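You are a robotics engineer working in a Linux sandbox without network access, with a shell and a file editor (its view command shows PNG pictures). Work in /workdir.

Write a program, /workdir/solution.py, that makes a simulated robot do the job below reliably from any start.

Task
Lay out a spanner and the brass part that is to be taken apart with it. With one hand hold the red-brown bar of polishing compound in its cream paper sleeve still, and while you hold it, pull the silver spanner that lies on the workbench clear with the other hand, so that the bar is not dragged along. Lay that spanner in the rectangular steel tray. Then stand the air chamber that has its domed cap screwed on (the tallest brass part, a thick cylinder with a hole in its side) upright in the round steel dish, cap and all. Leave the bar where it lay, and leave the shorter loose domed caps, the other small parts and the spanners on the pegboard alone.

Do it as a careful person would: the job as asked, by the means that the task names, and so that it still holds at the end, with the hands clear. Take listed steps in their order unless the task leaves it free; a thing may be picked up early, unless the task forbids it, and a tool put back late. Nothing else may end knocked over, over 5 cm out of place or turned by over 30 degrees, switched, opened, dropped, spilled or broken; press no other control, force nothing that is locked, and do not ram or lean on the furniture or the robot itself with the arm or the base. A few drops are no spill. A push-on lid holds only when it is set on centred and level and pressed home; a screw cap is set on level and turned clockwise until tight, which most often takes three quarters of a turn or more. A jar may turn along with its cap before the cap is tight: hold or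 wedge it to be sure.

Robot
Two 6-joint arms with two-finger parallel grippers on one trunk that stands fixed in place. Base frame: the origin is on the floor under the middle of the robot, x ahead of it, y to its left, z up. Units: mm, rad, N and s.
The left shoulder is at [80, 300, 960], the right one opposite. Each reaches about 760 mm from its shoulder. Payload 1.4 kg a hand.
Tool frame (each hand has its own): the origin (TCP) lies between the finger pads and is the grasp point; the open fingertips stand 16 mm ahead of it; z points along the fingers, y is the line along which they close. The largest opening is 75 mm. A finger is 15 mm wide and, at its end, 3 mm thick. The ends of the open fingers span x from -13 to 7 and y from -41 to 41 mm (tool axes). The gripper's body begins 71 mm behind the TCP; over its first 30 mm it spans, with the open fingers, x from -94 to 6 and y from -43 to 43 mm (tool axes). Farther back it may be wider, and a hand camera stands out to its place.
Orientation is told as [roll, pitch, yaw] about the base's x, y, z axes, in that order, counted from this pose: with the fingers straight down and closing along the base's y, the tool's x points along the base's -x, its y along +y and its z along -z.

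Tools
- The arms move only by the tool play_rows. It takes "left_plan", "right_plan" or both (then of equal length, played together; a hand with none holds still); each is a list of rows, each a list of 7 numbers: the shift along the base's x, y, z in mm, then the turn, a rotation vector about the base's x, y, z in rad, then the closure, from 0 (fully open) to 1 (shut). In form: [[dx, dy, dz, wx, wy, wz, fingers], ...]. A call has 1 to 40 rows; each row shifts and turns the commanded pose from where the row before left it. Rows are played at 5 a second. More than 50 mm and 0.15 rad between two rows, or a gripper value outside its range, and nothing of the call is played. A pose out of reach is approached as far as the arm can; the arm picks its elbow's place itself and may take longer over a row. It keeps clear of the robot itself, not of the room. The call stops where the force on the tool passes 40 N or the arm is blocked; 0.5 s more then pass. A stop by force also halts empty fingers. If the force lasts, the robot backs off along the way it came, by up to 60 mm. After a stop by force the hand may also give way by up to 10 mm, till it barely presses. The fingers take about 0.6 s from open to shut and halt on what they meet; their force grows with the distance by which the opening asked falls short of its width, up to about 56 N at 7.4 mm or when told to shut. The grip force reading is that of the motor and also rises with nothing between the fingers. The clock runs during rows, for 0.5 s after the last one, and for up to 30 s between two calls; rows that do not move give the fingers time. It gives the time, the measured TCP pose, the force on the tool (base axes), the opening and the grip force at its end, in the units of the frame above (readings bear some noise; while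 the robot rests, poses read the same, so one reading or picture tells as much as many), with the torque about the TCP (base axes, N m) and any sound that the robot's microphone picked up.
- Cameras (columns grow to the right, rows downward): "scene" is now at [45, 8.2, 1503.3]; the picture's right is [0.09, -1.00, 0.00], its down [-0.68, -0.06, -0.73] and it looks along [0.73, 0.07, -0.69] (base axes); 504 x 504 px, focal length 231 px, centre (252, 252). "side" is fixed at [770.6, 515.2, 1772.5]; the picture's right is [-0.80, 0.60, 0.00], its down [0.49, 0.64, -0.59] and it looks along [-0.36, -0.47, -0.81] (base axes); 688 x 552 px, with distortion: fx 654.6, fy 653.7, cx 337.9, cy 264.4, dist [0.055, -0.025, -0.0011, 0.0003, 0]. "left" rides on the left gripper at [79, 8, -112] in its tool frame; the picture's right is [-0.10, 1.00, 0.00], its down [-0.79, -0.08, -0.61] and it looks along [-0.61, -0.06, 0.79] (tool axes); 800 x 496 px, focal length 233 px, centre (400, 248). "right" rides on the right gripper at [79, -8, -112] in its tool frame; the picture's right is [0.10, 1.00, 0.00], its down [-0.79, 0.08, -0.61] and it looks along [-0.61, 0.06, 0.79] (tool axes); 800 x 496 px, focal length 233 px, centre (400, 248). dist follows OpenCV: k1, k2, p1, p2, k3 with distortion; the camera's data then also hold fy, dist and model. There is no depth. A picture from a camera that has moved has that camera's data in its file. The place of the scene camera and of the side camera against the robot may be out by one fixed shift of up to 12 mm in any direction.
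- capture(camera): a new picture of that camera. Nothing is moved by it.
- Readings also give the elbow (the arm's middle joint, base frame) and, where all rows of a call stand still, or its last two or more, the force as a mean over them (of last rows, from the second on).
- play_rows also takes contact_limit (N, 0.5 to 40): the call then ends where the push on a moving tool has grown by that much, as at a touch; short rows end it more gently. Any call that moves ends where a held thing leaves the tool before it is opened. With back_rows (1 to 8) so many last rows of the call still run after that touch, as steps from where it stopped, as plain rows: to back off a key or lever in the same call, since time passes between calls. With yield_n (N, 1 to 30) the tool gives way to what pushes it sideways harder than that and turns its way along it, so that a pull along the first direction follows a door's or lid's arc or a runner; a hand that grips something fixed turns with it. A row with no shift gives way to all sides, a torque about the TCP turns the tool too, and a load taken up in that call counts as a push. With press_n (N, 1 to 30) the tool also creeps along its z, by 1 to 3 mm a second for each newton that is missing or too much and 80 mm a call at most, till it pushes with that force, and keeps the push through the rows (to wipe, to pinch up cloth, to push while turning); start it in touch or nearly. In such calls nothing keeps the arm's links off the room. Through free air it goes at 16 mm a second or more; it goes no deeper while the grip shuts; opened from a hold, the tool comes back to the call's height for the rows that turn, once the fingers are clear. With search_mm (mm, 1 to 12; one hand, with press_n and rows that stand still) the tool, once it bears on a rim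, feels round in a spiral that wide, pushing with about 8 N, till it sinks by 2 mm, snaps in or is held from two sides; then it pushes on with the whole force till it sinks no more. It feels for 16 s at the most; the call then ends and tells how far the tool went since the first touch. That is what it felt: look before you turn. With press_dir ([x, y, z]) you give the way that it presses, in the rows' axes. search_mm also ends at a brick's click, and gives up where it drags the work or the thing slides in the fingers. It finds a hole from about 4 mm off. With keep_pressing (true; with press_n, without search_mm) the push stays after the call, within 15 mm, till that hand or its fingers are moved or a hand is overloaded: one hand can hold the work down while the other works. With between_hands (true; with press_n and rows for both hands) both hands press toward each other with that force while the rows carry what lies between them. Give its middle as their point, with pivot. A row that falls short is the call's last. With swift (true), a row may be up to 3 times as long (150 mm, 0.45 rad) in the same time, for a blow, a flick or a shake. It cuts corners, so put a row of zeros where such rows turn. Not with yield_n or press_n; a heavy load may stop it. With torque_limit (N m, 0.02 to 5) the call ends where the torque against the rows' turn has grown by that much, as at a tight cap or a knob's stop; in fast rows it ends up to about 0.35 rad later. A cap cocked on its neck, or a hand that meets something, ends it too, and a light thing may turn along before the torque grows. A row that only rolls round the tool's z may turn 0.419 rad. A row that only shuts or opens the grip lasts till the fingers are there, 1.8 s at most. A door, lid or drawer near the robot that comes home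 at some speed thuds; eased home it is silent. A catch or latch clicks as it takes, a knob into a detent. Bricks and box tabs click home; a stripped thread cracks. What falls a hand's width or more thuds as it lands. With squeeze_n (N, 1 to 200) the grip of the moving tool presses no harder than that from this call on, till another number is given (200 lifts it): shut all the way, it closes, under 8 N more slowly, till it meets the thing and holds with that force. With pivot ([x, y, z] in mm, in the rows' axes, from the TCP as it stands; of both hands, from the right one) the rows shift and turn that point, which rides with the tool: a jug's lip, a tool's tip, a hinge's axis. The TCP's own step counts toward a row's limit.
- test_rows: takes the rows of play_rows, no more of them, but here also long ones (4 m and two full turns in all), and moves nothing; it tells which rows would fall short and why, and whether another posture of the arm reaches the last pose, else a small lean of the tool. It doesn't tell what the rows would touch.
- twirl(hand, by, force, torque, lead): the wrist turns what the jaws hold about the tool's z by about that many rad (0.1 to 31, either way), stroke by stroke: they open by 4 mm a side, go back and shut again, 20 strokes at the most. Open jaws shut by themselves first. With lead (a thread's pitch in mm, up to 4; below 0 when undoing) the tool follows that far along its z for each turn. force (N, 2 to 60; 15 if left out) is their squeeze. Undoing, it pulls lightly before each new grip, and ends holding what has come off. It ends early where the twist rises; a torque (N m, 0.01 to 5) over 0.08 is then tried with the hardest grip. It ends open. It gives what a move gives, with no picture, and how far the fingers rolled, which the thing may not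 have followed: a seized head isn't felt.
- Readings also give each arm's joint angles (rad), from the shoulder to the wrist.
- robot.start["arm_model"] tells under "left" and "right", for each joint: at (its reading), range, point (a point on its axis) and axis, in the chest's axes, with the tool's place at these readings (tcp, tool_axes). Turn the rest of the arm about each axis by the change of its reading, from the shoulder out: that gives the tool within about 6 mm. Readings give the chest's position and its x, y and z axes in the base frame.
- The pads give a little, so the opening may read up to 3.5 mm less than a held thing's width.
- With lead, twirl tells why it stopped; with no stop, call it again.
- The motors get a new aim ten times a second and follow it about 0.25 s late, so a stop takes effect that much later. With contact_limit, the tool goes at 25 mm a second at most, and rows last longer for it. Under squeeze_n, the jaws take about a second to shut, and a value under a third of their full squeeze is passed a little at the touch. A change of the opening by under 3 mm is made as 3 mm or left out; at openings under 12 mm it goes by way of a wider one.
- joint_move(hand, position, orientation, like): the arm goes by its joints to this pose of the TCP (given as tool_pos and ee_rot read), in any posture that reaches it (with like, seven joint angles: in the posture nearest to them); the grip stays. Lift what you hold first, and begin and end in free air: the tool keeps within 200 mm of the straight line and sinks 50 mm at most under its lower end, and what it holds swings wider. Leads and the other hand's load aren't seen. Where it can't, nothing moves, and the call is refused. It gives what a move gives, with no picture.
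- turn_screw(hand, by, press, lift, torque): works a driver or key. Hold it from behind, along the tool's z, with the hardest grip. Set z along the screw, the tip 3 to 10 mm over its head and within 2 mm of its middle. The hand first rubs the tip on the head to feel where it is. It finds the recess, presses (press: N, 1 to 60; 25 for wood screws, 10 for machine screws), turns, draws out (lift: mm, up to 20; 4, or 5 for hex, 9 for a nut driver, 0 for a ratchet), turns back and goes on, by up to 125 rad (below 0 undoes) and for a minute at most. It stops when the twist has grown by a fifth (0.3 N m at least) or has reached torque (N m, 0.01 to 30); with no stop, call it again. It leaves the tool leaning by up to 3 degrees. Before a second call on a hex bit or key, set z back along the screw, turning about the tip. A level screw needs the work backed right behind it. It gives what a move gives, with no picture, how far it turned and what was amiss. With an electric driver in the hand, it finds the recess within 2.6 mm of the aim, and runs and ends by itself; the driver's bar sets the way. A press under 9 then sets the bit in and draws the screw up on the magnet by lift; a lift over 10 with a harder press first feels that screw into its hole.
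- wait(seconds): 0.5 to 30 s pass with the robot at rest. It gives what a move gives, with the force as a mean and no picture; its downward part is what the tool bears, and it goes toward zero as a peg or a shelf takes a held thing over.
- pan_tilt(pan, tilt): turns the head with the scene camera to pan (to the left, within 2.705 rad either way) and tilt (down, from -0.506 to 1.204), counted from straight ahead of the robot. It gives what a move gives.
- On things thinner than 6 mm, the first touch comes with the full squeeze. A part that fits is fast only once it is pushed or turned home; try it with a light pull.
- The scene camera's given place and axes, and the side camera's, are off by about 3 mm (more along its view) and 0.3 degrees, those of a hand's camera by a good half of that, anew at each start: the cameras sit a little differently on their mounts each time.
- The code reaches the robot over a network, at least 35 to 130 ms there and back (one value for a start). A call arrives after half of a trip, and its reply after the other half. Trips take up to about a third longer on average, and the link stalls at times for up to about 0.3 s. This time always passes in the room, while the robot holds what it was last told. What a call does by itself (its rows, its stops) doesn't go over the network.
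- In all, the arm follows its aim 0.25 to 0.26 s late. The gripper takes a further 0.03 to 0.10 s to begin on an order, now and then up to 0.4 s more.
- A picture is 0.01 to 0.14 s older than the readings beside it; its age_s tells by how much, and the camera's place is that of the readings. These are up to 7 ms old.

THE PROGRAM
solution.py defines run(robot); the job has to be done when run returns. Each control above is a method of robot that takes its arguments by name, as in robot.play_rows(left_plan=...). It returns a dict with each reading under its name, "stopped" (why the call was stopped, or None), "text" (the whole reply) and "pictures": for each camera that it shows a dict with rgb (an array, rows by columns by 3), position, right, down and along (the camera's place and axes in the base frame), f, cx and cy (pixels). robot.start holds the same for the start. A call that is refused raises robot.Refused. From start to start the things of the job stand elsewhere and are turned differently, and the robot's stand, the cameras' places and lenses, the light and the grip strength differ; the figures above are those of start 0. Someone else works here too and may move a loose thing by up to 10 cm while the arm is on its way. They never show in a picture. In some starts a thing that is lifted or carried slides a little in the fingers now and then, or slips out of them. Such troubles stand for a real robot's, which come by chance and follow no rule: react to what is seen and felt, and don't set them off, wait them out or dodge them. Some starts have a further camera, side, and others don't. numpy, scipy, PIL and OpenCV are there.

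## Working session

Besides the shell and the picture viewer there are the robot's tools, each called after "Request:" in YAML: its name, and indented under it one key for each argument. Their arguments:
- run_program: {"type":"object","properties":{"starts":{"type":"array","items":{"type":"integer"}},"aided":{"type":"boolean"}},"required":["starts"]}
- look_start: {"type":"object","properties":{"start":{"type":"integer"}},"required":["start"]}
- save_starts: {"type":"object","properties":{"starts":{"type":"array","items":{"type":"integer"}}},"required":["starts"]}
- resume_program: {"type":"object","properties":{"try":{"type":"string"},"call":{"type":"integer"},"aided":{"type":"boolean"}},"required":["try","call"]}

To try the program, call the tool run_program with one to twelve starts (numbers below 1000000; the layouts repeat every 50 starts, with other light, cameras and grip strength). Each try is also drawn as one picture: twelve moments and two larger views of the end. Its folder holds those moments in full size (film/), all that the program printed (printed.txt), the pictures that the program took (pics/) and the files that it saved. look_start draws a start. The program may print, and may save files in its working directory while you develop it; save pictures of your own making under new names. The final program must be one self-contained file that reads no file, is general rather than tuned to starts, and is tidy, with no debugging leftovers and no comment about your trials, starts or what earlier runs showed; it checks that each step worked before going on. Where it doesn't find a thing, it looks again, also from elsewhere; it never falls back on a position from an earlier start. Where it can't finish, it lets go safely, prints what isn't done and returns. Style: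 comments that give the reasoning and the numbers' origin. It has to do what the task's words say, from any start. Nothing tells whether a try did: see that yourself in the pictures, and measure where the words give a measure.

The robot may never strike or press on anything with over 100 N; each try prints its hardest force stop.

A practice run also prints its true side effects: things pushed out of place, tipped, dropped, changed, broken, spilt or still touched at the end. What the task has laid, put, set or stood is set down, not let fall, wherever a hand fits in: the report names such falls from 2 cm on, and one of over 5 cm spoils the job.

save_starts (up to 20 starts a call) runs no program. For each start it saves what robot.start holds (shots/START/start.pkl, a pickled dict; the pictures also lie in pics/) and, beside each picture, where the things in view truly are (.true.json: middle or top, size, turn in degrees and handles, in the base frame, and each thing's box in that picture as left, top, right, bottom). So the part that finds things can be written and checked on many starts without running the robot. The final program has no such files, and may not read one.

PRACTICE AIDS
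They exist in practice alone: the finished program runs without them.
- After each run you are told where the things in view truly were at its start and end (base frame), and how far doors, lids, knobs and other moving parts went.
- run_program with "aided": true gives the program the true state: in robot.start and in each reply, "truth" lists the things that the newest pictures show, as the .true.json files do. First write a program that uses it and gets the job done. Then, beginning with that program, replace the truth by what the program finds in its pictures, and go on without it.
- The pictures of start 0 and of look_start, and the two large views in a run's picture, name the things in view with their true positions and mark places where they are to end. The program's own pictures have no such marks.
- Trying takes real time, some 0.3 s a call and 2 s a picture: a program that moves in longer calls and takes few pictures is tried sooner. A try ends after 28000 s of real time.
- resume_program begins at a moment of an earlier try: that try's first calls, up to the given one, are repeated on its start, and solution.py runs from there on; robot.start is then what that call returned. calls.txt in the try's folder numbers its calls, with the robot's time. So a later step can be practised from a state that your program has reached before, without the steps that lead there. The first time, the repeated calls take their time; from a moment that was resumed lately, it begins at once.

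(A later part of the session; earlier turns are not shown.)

View /tmp/a.png

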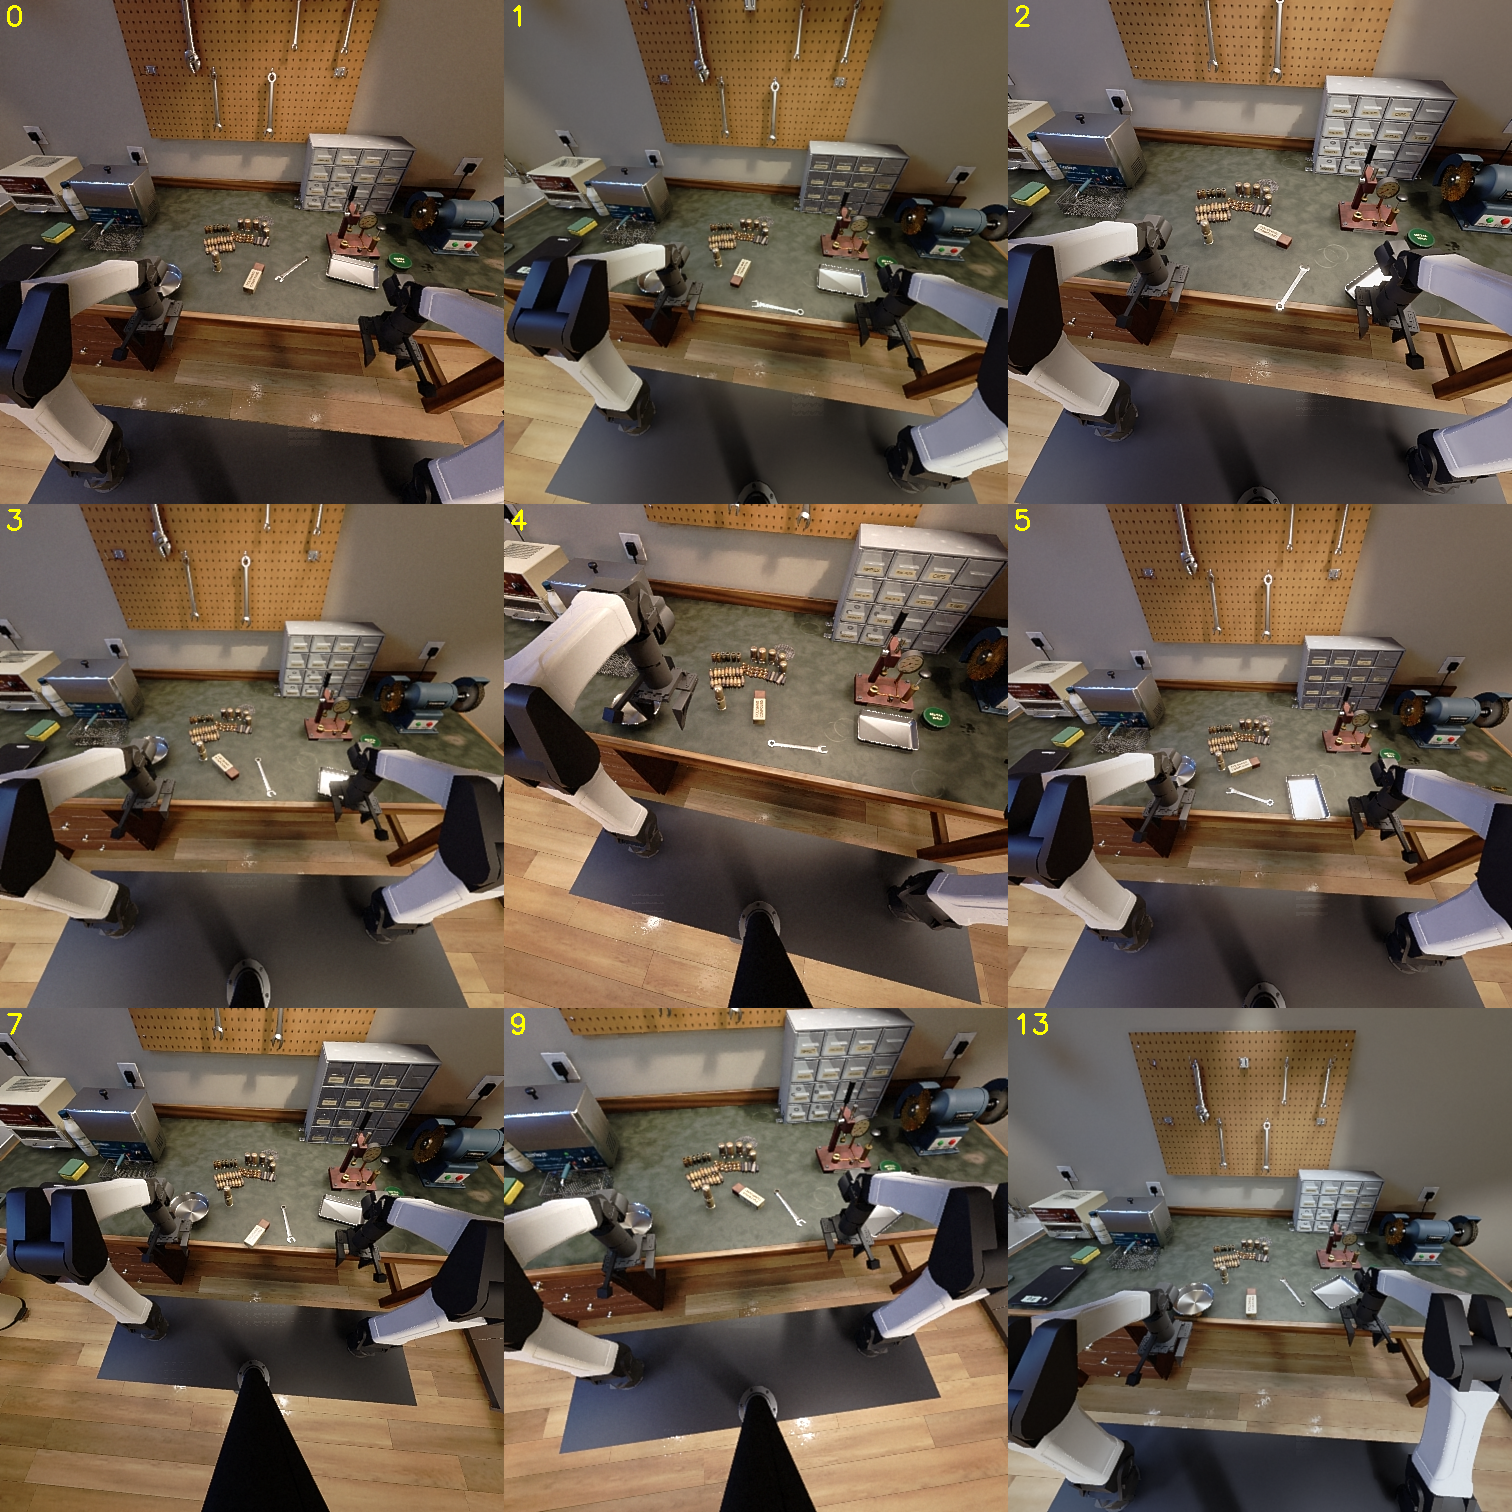

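View /tmp/b.png

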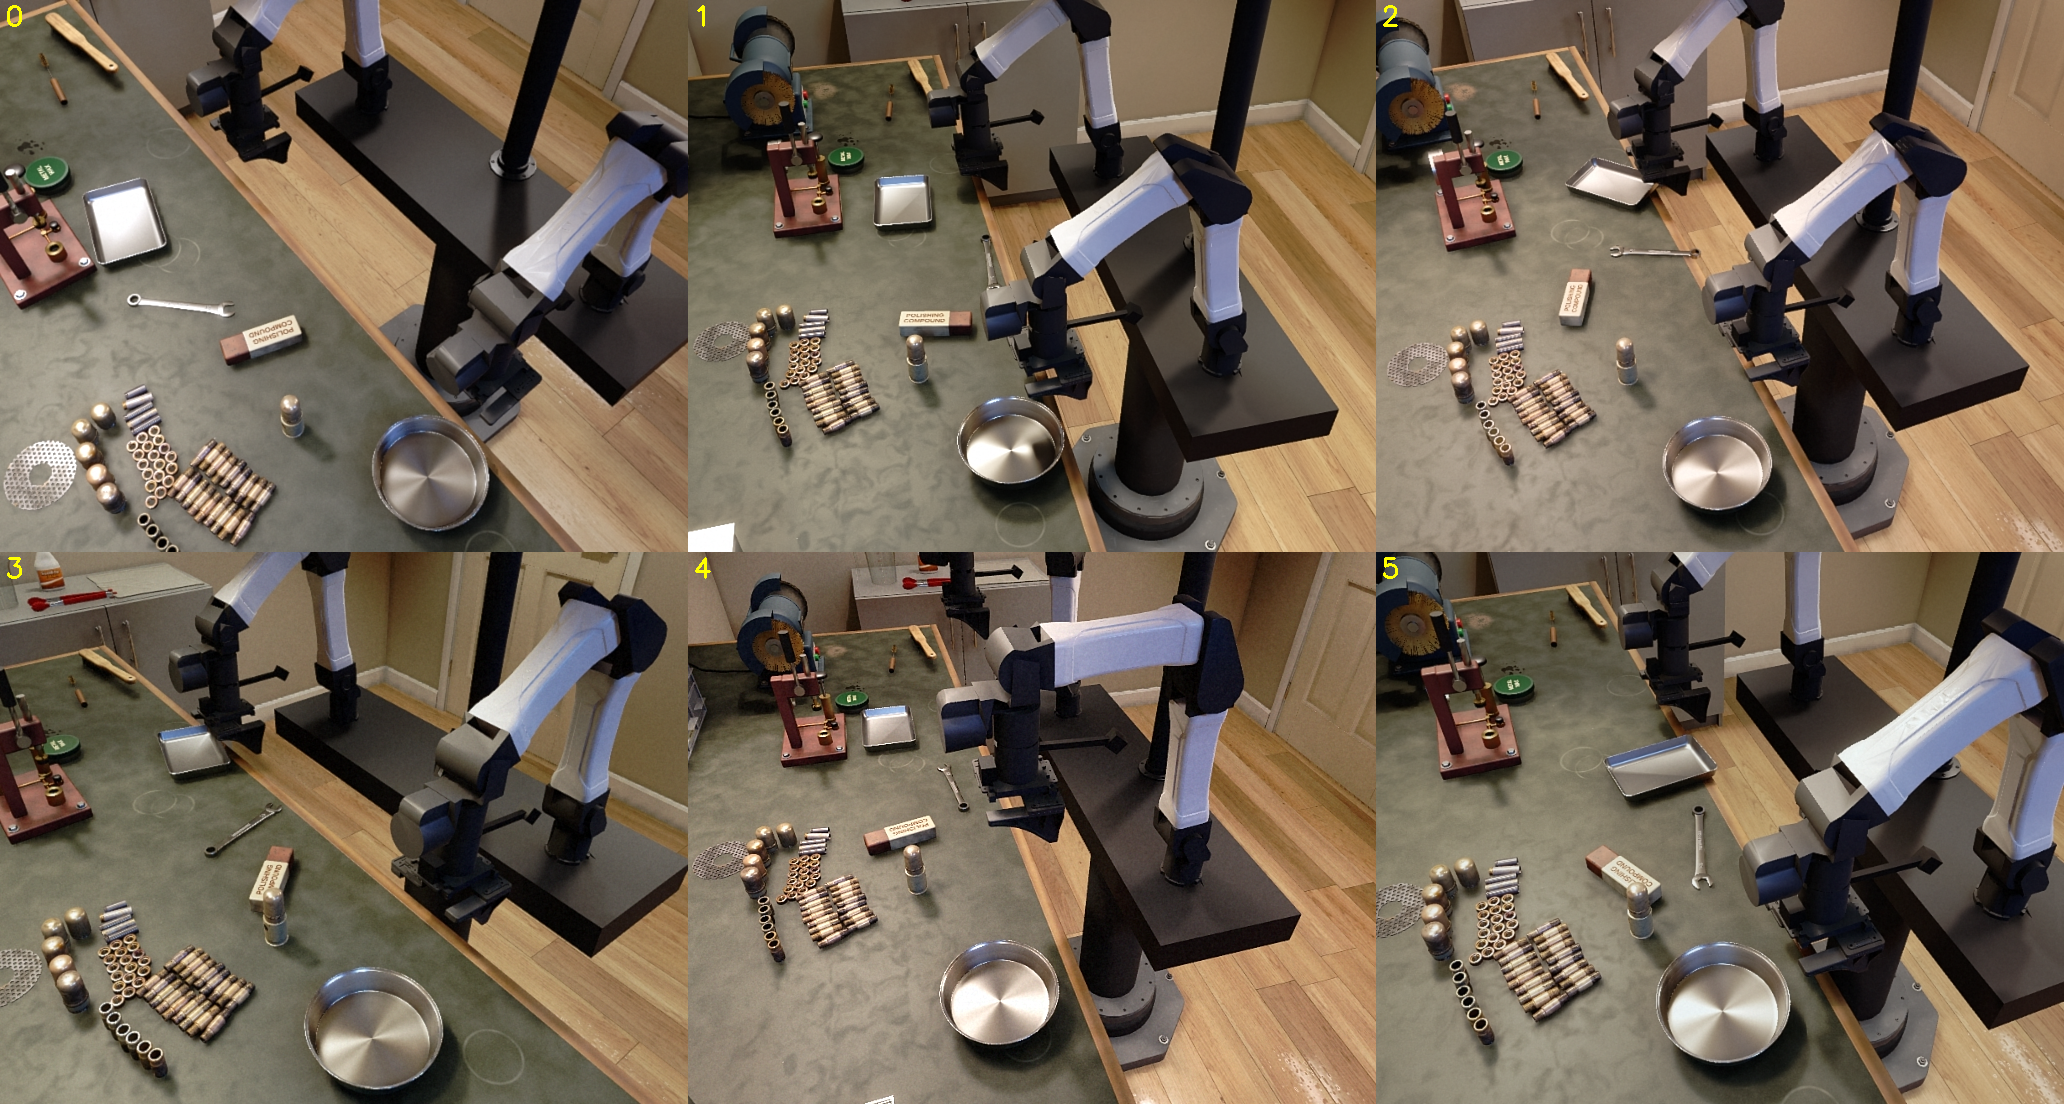

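```bash
cd /workdir; cat > dev/kin.py <<'E'
import numpy as np
from scipy.spatial.transform import Rotation as Rot
R0=np.diag([-1.,1.,-1.])
def rpy2R(r): return Rot.from_euler('xyz',r).as_matrix()@R0
def R2rpy(R): return Rot.from_matrix(R@R0.T).as_euler('xyz')
class Arm:
    def __init__(s,start,hand):
        m=start['arm_model'][hand]; s.idx=[0,1,3,4,5,6]
        c=np.array(start['chest position'])
        s.at=np.array(m['at'])[s.idx]; s.rng=np.array(m['range'])[s.idx]
        s.pt=np.array(m['point'])[s.idx]+c; s.ax=np.array(m['axis'])[s.idx]; s.ax/=np.linalg.norm(s.ax,axis=1)[:,None]
        s.tcp=np.array(m['tcp'])+c; s.R=np.array(m['tool_axes']).T
    def fk(s,q,full=False):
        R=np.eye(3);t=np.zeros(3);P=[];A=[]
        for i in range(6):
            P.append(R@s.pt[i]+t);A.append(R@s.ax[i])
            Ri=Rot.from_rotvec(s.ax[i]*(q[i]-s.at[i])).as_matrix()
            t=t+R@(s.pt[i]-Ri@s.pt[i]);R=R@Ri
        if full: return R@s.tcp+t,R@s.R,np.array(P),np.array(A)
        return R@s.tcp+t,R@s.R
E
python3 - <<'E'
import sys,pickle,numpy as np
sys.path.insert(0,'dev')
from kin import *
np.set_printoptions(precision=3,suppress=True,linewidth=150)
for s in (0,4,17):
  st=pickle.load(open(f'shots/{s}/start.pkl','rb'))
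  for h in ('left','right'):
    a=Arm(st,h)
    p,R,P,A=a.fk(np.array([0,0,np.pi/2,0,np.pi/2,0]),True)
    print(s,h,p,'\n',R.T if s==0 else '', '\n',P if s==0 else '','\n',A if s==0 else '')
    print(np.abs(rpy2R(st[h+'_ee_rot'])-a.R).max())
for s in range(0,30,3):
  st=pickle.load(open(f'shots/{s}/start.pkl','rb'))
  for h in ('left','right'):
    c=st['pictures'][h]; R=rpy2R(st[h+'_ee_rot']); p=np.array(st[h+'_tool_pos'])
    print(s,h,R.T@(c['position']-p),R.T@c['along'],R.T@c['right'],c['f'],c['cx'],c['cy'],c.get('dist'),c['rgb'].shape)
  c=st['pictures']['scene']; print('   scene',c['position'],c['f'],c['rgb'].shape,c.get('dist'))
E
```

```text
0 left [ 565.258  300.005 1239.97 ] 
 [[ 0.  0. -1.]
 [-0.  1.  0.]
 [ 1.  0.  0.]] 
 [[  59.9    300.     919.1  ]
 [  79.9    299.999  960.   ]
 [  79.899  300.017 1224.011]
 [ 324.946  299.936 1284.047]
 [ 399.006  300.033 1323.498]
 [ 434.254  299.992 1283.987]] 
 [[ 0.  0. -1.]
 [-0.  1.  0.]
 [-0.  1. -0.]
 [-0.  1. -0.]
 [ 0.  0.  1.]
 [-1. -0. -0.]]
0.0008998546684909241
0 right [ 565.194 -300.    1240.053] 
 [[ 0.  0. -1.]
 [-0.  1. -0.]
 [ 1.  0.  0.]] 
 [[  59.9   -300.     919.1  ]
 [  79.9   -300.009  960.   ]
 [  79.908 -299.946 1223.994]
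 [ 324.814 -299.988 1284.03 ]
 [ 398.824 -300.006 1323.624]
 [ 434.115 -300.016 1284.123]] 
 [[ 0.  0.  1.]
 [-0.  1.  0.]
 [-0.  1. -0.]
 [-0.  1. -0.]
 [ 0.  0. -1.]
 [ 1.  0.  0.]]
0.0005
4 left [ 565.439  300.097 1239.98 ] 
  
  
 
0.0010502691635378642
4 right [ 565.421 -299.819 1240.086] 
  
  
 
0.0009140103133212702
17 left [ 565.312  299.934 1239.872] 
  
  
 
0.0011000001666666582
17 right [ 565.331 -300.049 1239.856] 
  
  
 
0.0004000044999979751
0 left [  79.447    6.477 -112.109] [-0.609 -0.06   0.791] [-0.097  0.995  0.001] 233.4 400.0 248.0 None (496, 800, 3)
0 right [  78.762   -6.809 -112.987] [-0.609  0.06   0.791] [0.098 0.995 0.   ] 233.4 400.0 248.0 None (496, 800, 3)
   scene [  45.     8.2 1503.3] 230.6 (504, 504, 3) None
3 left [  79.6      6.436 -111.765] [-0.61 -0.06  0.79] [-0.1    0.995 -0.001] 233.4 400.0 248.0 None (496, 800, 3)
3 right [  78.675   -7.046 -112.85 ] [-0.61  0.06  0.79] [ 0.097  0.995 -0.001] 233.4 400.0 248.0 None (496, 800, 3)
   scene [  39.6    1.6 1494.2] 207.4 (504, 504, 3) None
6 left [  79.707    6.519 -111.749] [-0.61  -0.061  0.79 ] [-0.098  0.995  0.001] 233.4 400.0 248.0 None (496, 800, 3)
6 right [  78.761   -6.957 -113.067] [-0.609  0.059  0.791] [0.098 0.995 0.001] 233.4 400.0 248.0 None (496, 800, 3)
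   scene [  39.6    1.4 1494.2] 258.4 (504, 504, 3) None
9 left [  79.53     6.84  -112.155] [-0.609 -0.06   0.791] [-0.098  0.995  0.   ] 233.4 400.0 248.0 None (496, 800, 3)
9 right [  78.844   -6.613 -112.868] [-0.61  0.06  0.79] [0.099 0.995 0.001] 233.4 400.0 248.0 None (496, 800, 3)
   scene [  22.2   -8.3 1475.6] 222.0 (504, 504, 3) None
12 left [  79.547    6.595 -111.747] [-0.61 -0.06  0.79] [-0.099  0.995 -0.   ] 233.4 400.0 248.0 None (496, 800, 3)
12 right [  78.721   -6.996 -113.168] [-0.61   0.059  0.79 ] [0.097 0.995 0.001] 233.4 400.0 248.0 None (496, 800, 3)
   scene [  41.2    8.5 1497.1] 189.4 (504, 504, 3) None
15 left [  79.377    6.502 -112.088] [-0.609 -0.059  0.791] [-0.097  0.995 -0.001] 233.4 400.0 248.0 None (496, 800, 3)
15 right [  79.576   -6.902 -112.406] [-0.609  0.06   0.791] [ 0.097  0.995 -0.001] 233.4 400.0 248.0 None (496, 800, 3)
   scene [  41.9    4.9 1497.7] 223.7 (504, 504, 3) None
18 left [  79.517    6.819 -111.969] [-0.609 -0.059  0.791] [-0.096  0.995  0.   ] 233.4 400.0 248.0 None (496, 800, 3)
18 right [  79.036   -6.991 -112.95 ] [-0.609  0.06   0.791] [0.099 0.995 0.001] 233.4 400.0 248.0 None (496, 800, 3)
   scene [  39.2   -1.  1493.6] 217.0 (504, 504, 3) None
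21 left [  79.453    6.616 -112.068] [-0.608 -0.059  0.792] [-0.097  0.995 -0.   ] 233.4 400.0 248.0 None (496, 800, 3)
21 right [  78.995   -6.977 -113.148] [-0.609  0.059  0.791] [ 0.097  0.995 -0.   ] 233.4 400.0 248.0 None (496, 800, 3)
   scene [  32.9   -2.  1485.7] 233.6 (504, 504, 3) None
24 left [  79.449    6.56  -111.952] [-0.609 -0.058  0.791] [-0.096  0.995 -0.001] 233.4 400.0 248.0 None (496, 800, 3)
24 right [  78.914   -7.014 -112.91 ] [-0.608  0.06   0.792] [ 0.098  0.995 -0.   ] 233.4 400.0 248.0 None (496, 800, 3)
   scene [  41.4    6.2 1497.1] 240.6 (504, 504, 3) None
27 left [  79.462    6.542 -111.708] [-0.609 -0.059  0.791] [-0.097  0.995 -0.001] 233.4 400.0 248.0 None (496, 800, 3)
27 right [  79.023   -6.808 -112.825] [-0.61  0.06  0.79] [ 0.098  0.995 -0.   ] 233.4 400.0 248.0 None (496, 800, 3)
   scene [  38.2   10.6 1493.2] 250.3 (504, 504, 3) None
```

```bash
cd /workdir; cat > solution.py <<'E'
import numpy as np, os, pickle, time
from scipy.spatial.transform import Rotation as Rot
np.set_printoptions(precision=3,suppress=True,linewidth=150)
LOG=[]
def show(tag,r):
    LOG.append((tag,r))
    print('==',tag, r.get('clock'), r.get('stopped'), list(r.get('pictures',{})))
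    for h in ('left','right'):
        if h+'_tool_pos' in r: print('   ',h,r[h+'_tool_pos'],r[h+'_ee_rot'],r[h+'_force'],r[h+'_opening'],r[h+'_grasp_force'])
def run(robot):
    print(os.getcwd(), [x for x in dir(robot) if x[0]!='_'], os.path.exists('/workdir/dev/kin.py'))
    show('start',robot.start)
    up=[[0,0,37.5,0,0,0,0]]*4
    r=robot.play_rows(left_plan=up,right_plan=up); show('up',r); print(r['text']); print(list(r))
    z=[[0,0,0,0,0,0,0]]*2
    for i in range(2):
        r=robot.play_rows(left_plan=z,right_plan=z); show('zero',r)
    for i in range(3):
        r=robot.play_rows(left_plan=[[2,0,0,0,0,0,0]],right_plan=[[0,0,2,0,0,0,0]]); show('2mm',r)
    for i in range(3):
        r=robot.play_rows(left_plan=[[-2,0,0,0,0,0,0]],right_plan=[[0,0,-2,0,0,0,0]]); show('-2mm',r)
    r=robot.test_rows(left_plan=[[500,0,0,0,0,0,0]]); print(r)
    r=robot.test_rows(left_plan=[[0,-600,0,0,0,0,0]]); print(r)
    r=robot.test_rows(left_plan=[[50,0,0,0,0,0,0]]); print(r)
    r=robot.play_rows(left_plan=[[20,-40,0,0,0,0,0]]*5,right_plan=[[20,30,0,0,0,0,0]]*5); show('mid',r)
    for c in ('left','right','scene','side'):
        t=time.time(); r=robot.capture(camera=c); show('cap '+c,r); print(time.time()-t)
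    print(r['text'], list(r))
    r=robot.play_rows(left_plan=[[0,0,0,0,0,-0.13,0]]*10,right_plan=[[0,0,0,0,0,0.0,0.5]]*10); show('turn',r)
    for c in ('left','right','scene','side'):
        r=robot.capture(camera=c); show('cap '+c,r)
    r=robot.pan_tilt(pan=0,tilt=0.9); show('pt',r)
    r=robot.wait(seconds=0.5); show('wait',r)
    pickle.dump(LOG,open('log.pkl','wb'))
E
```

```text
(no output)
```

Request:
run_program:
  starts: [0]
  aided: true

```text
start 0: the program ran to its end; ended at 14 s after 24 calls; force stops 0; side effects: none; picture: runs/003_start0/film.png
truly, at the start (base frame, mm): bar of polishing compound middle [562.0, 51.0, 893.0], turned -15.0 degrees; 13 mm spanner middle [625.0, -85.0, 884.0], turned 137.0 degrees; parts tray top [620.0, -289.0, 884.0], turned -106.0 degrees; air chamber middle [600.0, 190.0, 901.0], turned -90.0 degrees; dish top [499.0, 359.0, 894.0], turned -149.0 degrees; steel parts dish middle [499.0, 359.0, 901.0], turned -149.0 degrees; steel parts tray middle [620.0, -289.0, 891.0], turned -106.0 degrees; domed cap middle [600.0, 190.0, 942.0], turned -90.0 degrees; threaded pipe nipple middle [688.0, 248.0, 886.0], turned -77.0 degrees; threaded pipe nipple middle [693.0, 236.0, 886.0], turned -77.0 degrees; threaded pipe nipple middle [699.0, 224.0, 886.0], turned -77.0 degrees; threaded pipe nipple middle [702.0, 210.0, 886.0], turned -81.0 degrees; threaded pipe nipple middle [703.0, 197.0, 886.0], turned -81.0 degrees; tin of wax middle [680.0, -470.0, 891.0], turned -90.0 degrees; lid of the wax tin middle [680.0, -470.0, 900.0], turned -90.0 degrees; threaded pipe nipple middle [709.0, 185.0, 886.0], turned -79.0 degrees
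truly, at the end (base frame, mm): bar of polishing compound middle [562.0, 51.0, 893.0], turned -15.0 degrees; 13 mm spanner middle [625.0, -85.0, 884.0], turned 137.0 degrees; parts tray top [620.0, -289.0, 884.0], turned -106.0 degrees; air chamber middle [600.0, 190.0, 901.0], turned -90.0 degrees; dish top [499.0, 359.0, 894.0], turned -149.0 degrees; steel parts dish middle [499.0, 359.0, 901.0], turned -149.0 degrees; domed cap middle [600.0, 190.0, 942.0], turned -90.0 degrees; steel parts tray middle [620.0, -289.0, 891.0], turned -106.0 degrees; threaded pipe nipple middle [688.0, 248.0, 886.0], turned -77.0 degrees; threaded pipe nipple middle [693.0, 236.0, 886.0], turned -77.0 degrees; threaded pipe nipple middle [699.0, 224.0, 886.0], turned -77.0 degrees; threaded pipe nipple middle [702.0, 210.0, 886.0], turned -81.0 degrees; threaded pipe nipple middle [703.0, 197.0, 886.0], turned -81.0 degrees; threaded pipe nipple middle [709.0, 185.0, 886.0], turned -79.0 degrees; threaded pipe nipple middle [710.0, 172.0, 886.0], turned -80.0 degrees; threaded pipe nipple middle [712.0, 159.0, 886.0], turned -79.0 degrees
truly, parts that move: hand pump slides from 0 (shut) to 40 (open) mm: -0 at the start, -0 to -0 on the way, -0 at the end; vent button slides from 0 (shut) to 4 (open) mm: -0 at the start, -0 to -0 on the way, -0 at the end
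.0], 'size': [170.0, 115.0, 22.0], 'yaw': -106.0, 'tilt': 0, 'foot_top_z': [880.0, 902.0]}, {'name': 'threaded pipe nipple', 'centre': [688.0, 248.0, 886.0], 'size': [12.0, 13.0, 44.0], 'yaw': -77.0, 'tilt': 90, 'foot_top_z': [880.0, 893.0]}, {'name': 'threaded pipe nipple', 'centre': [693.0, 236.0, 886.0], 'size': [12.0, 13.0, 44.0], 'yaw': -77.0, 'tilt': 90, 'foot_top_z': [880.0, 893.0]}, {'name': 'threaded pipe nipple', 'centre': [699.0, 224.0, 886.0], 'size': [12.0, 13.0, 44.0], 'yaw': -77.0, 'tilt': 90, 'foot_top_z': [880.0, 893.0]}, {'name': 'threaded pipe nipple', 'centre': [702.0, 210.0, 886.0], 'size': [12.0, 13.0, 44.0], 'yaw': -81.0, 'tilt': 90, 'foot_top_z': [880.0, 893.0]}, {'name': 'threaded pipe nipple', 'centre': [703.0, 197.0, 886.0], 'size': [12.0, 13.0, 44.0], 'yaw': -81.0, 'tilt': 90, 'foot_top_z': [880.0, 893.0]}, {'name': 'lid of the wax tin', 'centre': [680.0, -470.0, 900.0], 'size': [80.0, 78.0, 11.0], 'yaw': -90.0, 'tilt': 0, 'foot_top_z': [894.0, 905.0]}, {'name': 'vent button', 'centre': [720.0, -335.0, 912.0], 'handles': [[720.0, -335.0, 917.0]], 'moves': 'slides', 'axis': [0.0, 0.0, -1.0], 'now': -0.0, 'shut_open': [0.0, 4.0]}, {'name': 'hand pump', 'centre': [730.0, -380.0, 1003.0], 'handles': [[730.0, -380.0, 1015.0]], 'moves': 'slides', 'axis': [0.0, 0.0, -1.0], 'now': -0.0, 'shut_open': [0.0, 40.0]}], 'pictures': {}}
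== mid 9.1 None []
    left [346.8, 229.6, 1030.4] [-0.016, -0.035, 0.0] [1.5, 0.1, 1.3] 75.0 0.1
    right [338.3, -251.8, 1030.6] [0.011, -0.014, 0.004] [-4.0, -0.4, -3.4] 75.0 0.0
== cap left None None ['left']
0.5604104995727539
== cap right None None ['right']
0.4895641803741455
== cap scene None None ['scene']
0.3328535556793213
== cap side None None ['side']
0.5578954219818115
taken ['stopped', 'text', 'taken', 'truth', 'pictures']
== turn 11.8 None []
    left [346.6, 230.6, 1028.8] [0.0, -0.017, -1.293] [0.9, 0.0, 0.0] 75.0 0.0
    right [338.4, -251.5, 1030.6] [0.012, -0.014, -0.002] [-2.0, -0.2, -1.7] 38.1 0.0
== cap left None None ['left']
== cap right None None ['right']
== cap scene None None ['scene']
== cap side None None ['side']
== pt 13.2 None []
    left [346.6, 230.5, 1028.8] [0.0, -0.017, -1.293] [4.3, -1.1, 1.3] 75.0 0.1
    right [338.4, -251.5, 1030.6] [0.012, -0.014, -0.002] [-2.3, 0.2, -2.4] 38.1 0.0
== wait 14.2 None []
    left [346.6, 230.5, 1028.8] [0.0, -0.017, -1.293] [2.9, -0.8, 0.7] 75.0 0.2
    right [338.4, -251.5, 1030.6] [0.012, -0.014, -0.002] [-2.8, -0.3, -1.3] 38.1 0.0
```

```bash
cd /workdir; ls -R runs/003_start0 | head -60; cut -c1-400 runs/003_start0/printed.txt | head -90; cat runs/003_start0/calls.txt | cut -c1-200 | head
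```

```text
runs/003_start0:
calls.txt
film
film.png
log.pkl
pics
printed.txt
solution.py

runs/003_start0/film:
00_0s.png
01_0s.png
02_6s.png
03_6s.png
04_6s.png
05_9s.png
06_9s.png
07_12s.png
08_12s.png
09_12s.png
10_14s.png
11_14s.png

runs/003_start0/pics:
000_left.json
000_left.png
000_right.json
000_right.png
000_scene.json
000_scene.png
000_side.json
000_side.png
015_left.json
015_left.png
016_right.json
016_right.png
017_scene.json
017_scene.png
018_side.json
018_side.png
020_left.json
020_left.png
021_right.json
021_right.png
022_scene.json
022_scene.png
023_side.json
023_side.png
/workdir/runs/003_start0 ['Refused', 'start'] True
== start 0.0 None ['scene', 'right', 'left', 'side']
    left [307.8, 300.2, 885.3] [-0.007, -0.012, 0.002] [0.3, 0.0, 0.5] 75.0 0.0
    right [305.8, -300.2, 884.6] [0.007, -0.003, 0.0] [-0.8, -0.6, 0.2] 75.0 0.1
== up 1.4 None []
    left [307.4, 302.2, 1035.2] [-0.007, -0.017, 0.002] [-5.3, -0.3, -4.8] 75.0 0.0
    right [308.1, -300.5, 1033.8] [0.007, -0.012, -0.002] [0.3, 0.1, -1.1] 75.0 0.1
clock: 1.4
left_tool_pos: [307.4, 302.2, 1035.2]
left_ee_rot: [-0.007, -0.017, 0.002]
left_force: [-5.3, -0.3, -4.8]
left_wrist_torque: [-0.04, -0.05, -0.01]
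left_opening: 75.0
left_grasp_force: 0.0
left_joint angles: [-0.012, 0.079, 0.0, 1.52, 1.525, 1.564, -0.01]
left_elbow: [101.0, 300.1, 1222.9]
left hand out of reach, approached as far as the arm can: row 4 (row 4: joint 4 at its end (1 is at the shoulder); short by 4.0 mm and 0.0 rad)
right_tool_pos: [308.1, -300.5, 1033.8]
right_ee_rot: [0.007, -0.012, -0.002]
right_force: [0.3, 0.1, -1.1]
right_wrist_torque: [-0.01, 0.0, -0.03]
right_opening: 75.0
right_grasp_force: 0.1
right_joint angles: [-0.007, 0.084, 0.0, 1.522, 1.524, 1.564, -0.005]
right_elbow: [102.0, -300.1, 1222.9]
left joints allow a turn about the tool's z of: [2.094, -2.094]
right joints allow a turn about the tool's z of: [0.0, 0.0]
chest position: [-0.1, 0.0, 960.0]
chest axes: [[1.0, 0.0, -0.0001], [0.0, 1.0, 0.0], [0.0001, 0.0, 1.0]]
head pan, tilt: [0.091, 0.756]
['stopped', 'text', 'clock', 'left_tool_pos', 'left_ee_rot', 'left_force', 'left_wrist_torque', 'left_opening', 'left_grasp_force', 'left_joint angles', 'left_elbow', 'left hand out of reach, approached as far as the arm can', 'right_tool_pos', 'right_ee_rot', 'right_force', 'right_wrist_torque', 'right_opening', 'right_grasp_force', 'right_joint angles', 'right_elbow', "left joints allow a turn a
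== zero 2.3 None []
    left [307.6, 302.3, 1035.2] [-0.007, -0.019, 0.002] [-3.6, 0.4, -3.2] 75.0 0.0
    right [308.1, -300.3, 1033.8] [0.007, -0.012, 0.0] [-0.7, -0.4, -1.6] 75.0 0.1
== zero 3.3 None []
    left [307.6, 302.3, 1035.2] [-0.007, -0.019, 0.002] [-3.4, -0.4, -2.7] 75.0 0.2
    right [308.1, -300.3, 1033.8] [0.007, -0.012, 0.0] [-0.2, 0.1, -1.9] 75.0 0.0
== 2mm 4.0 None []
    left [309.7, 302.1, 1034.4] [-0.007, -0.018, 0.0] [-2.8, 0.5, -1.0] 75.0 0.0
    right [308.1, -300.3, 1033.8] [0.007, -0.012, 0.0] [-1.8, -1.2, -2.1] 75.0 0.0
== 2mm 4.8 None []
    left [310.9, 302.3, 1033.4] [-0.007, -0.014, 0.0] [-5.1, 0.5, -3.5] 75.0 0.1
    right [307.9, -300.7, 1033.9] [0.007, -0.012, -0.002] [-2.7, 0.1, -2.0] 75.0 0.0
== 2mm 5.5 None []
    left [312.8, 302.1, 1032.9] [-0.007, -0.014, 0.0] [-6.4, 0.2, -4.2] 75.0 0.0
    right [306.8, -300.7, 1034.0] [0.007, -0.007, -0.002] [-0.6, 0.2, -2.7] 75.0 0.1
== -2mm 6.3 None []
    left [312.7, 301.8, 1033.2] [-0.007, -0.014, 0.0] [1.0, -0.6, 0.7] 75.0 0.1
    right [306.9, -301.1, 1033.9] [0.007, -0.009, -0.002] [-0.1, -0.2, -0.3] 75.0 0.1
== -2mm 7.0 None []
    left [311.4, 301.6, 1032.0] [-0.007, -0.009, -0.002] [4.6, 0.3, 2.4] 75.0 0.1
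    right [307.7, -301.4, 1034.0] [0.007, -0.011, -0.002] [2.1, 1.9, 1.6] 75.0 0.0
== -2mm 7.9 None []
    left [309.1, 301.5, 1032.0] [-0.007, -0.007, 0.0] [5.7, -0.1, 3.8] 75.0 0.1
    right [306.6, -301.5, 1030.7] [0.007, -0.005, -0.002] [4.0, 0.9, 3.2] 75.0 0.1
{'stopped': None, 'text': 'left hand would fall short: row 1 (row 1: joint 4 at its end (1 is at the shoulder); short by 460.0 mm and 0.0 rad; no clear posture reaches the last pose from here)', 'left hand would fall short': 'row 1 (row 1: joint 4 at its end (1 is at the shoulder); short by 460.0 mm and 0.0 rad; no clear posture reaches the last pose from here)', 'truth': [{'name': 'bar of polishi
{'stopped': None, 'text': 'left hand would fall short: row 1 (row 1: joint 4 at its end (1 is at the shoulder); short by 429.0 mm and 0.0 rad; no clear posture reaches the last pose from here)', 'left hand would fall short': 'row 1 (row 1: joint 4 at its end (1 is at the shoulder); short by 429.0 mm and 0.0 rad; no clear posture reaches the last pose from here)', 'truth': [{'name': 'bar of polishi
{'stopped': None, 'text': 'left hand would fall short: row 1 (row 1: joint 4 at its end (1 is at the shoulder); short by 11.0 mm and 0.0 rad; no clear posture reaches the last pose from here; it does with the tool turned by [0.192, -0.192, 0.0] rad about the base axes)', 'left hand would fall short': 'row 1 (row 1: joint 4 at its end (1 is at the shoulder); short by 11.0 mm and 0.0 rad; no clear p
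== mid 9.1 None []
    left [346.8, 229.6, 1030.4] [-0.016, -0.035, 0.0] [1.5, 0.1, 1.3] 75.0 0.1
    right [338.3, -251.8, 1030.6] [0.011, -0.014, 0.004] [-4.0, -0.4, -3.4] 75.0 0.0
== cap left None None ['left']
0.5604104995727539
== cap right None None ['right']
0.4895641803741455
== cap scene None None ['scene']
0.3328535556793213
== cap side None None ['side']
0.5578954219818115
taken ['stopped', 'text', 'taken', 'truth', 'pictures']
== turn 11.8 None []
    left [346.6, 230.6, 1028.8] [0.0, -0.017, -1.293] [0.9, 0.0, 0.0] 75.0 0.0
    right [338.4, -251.5, 1030.6] [0.012, -0.014, -0.002] [-2.0, -0.2, -1.7] 38.1 0.0
== cap left None None ['left']
== cap right None None ['right']
== cap scene None None ['scene']
== cap side None None ['side']
== pt 13.2 None []
    left [346.6, 230.5, 1028.8] [0.0, -0.017, -1.293] [4.3, -1.1, 1.3] 75.0 0.1
    right [338.4, -251.5, 1030.6] [0.012, -0.014, -0.002] [-2.3, 0.2, -2.4] 38.1 0.0
== wait 14.2 None []
    left [346.6, 230.5, 1028.8] [0.0, -0.017, -1.293] [2.9, -0.8, 0.7] 75.0 0.2
    right [338.4, -251.5, 1030.6] [0.012, -0.014, -0.002] [-2.8, -0.3, -1.3] 38.1 0.0
1 1.4 s play_rows
2 2.3 s play_rows
3 3.3 s play_rows
4 4.0 s play_rows
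5 4.8 s play_rows
6 5.5 s play_rows
7 6.3 s play_rows
8 7.0 s play_rows
9 7.9 s play_rows
10 7.9 s test_rows
```

```bash
cd /workdir/runs/003_start0/pics; python3 -c "
import cv2,numpy as np
a=np.vstack([np.hstack([cv2.imread('015_left.png'),cv2.imread('016_right.png')]),np.hstack([cv2.imread('020_left.png'),cv2.imread('021_right.png')])])
cv2.imwrite('/tmp/a.png',a)"
```

```text
(no output)
```

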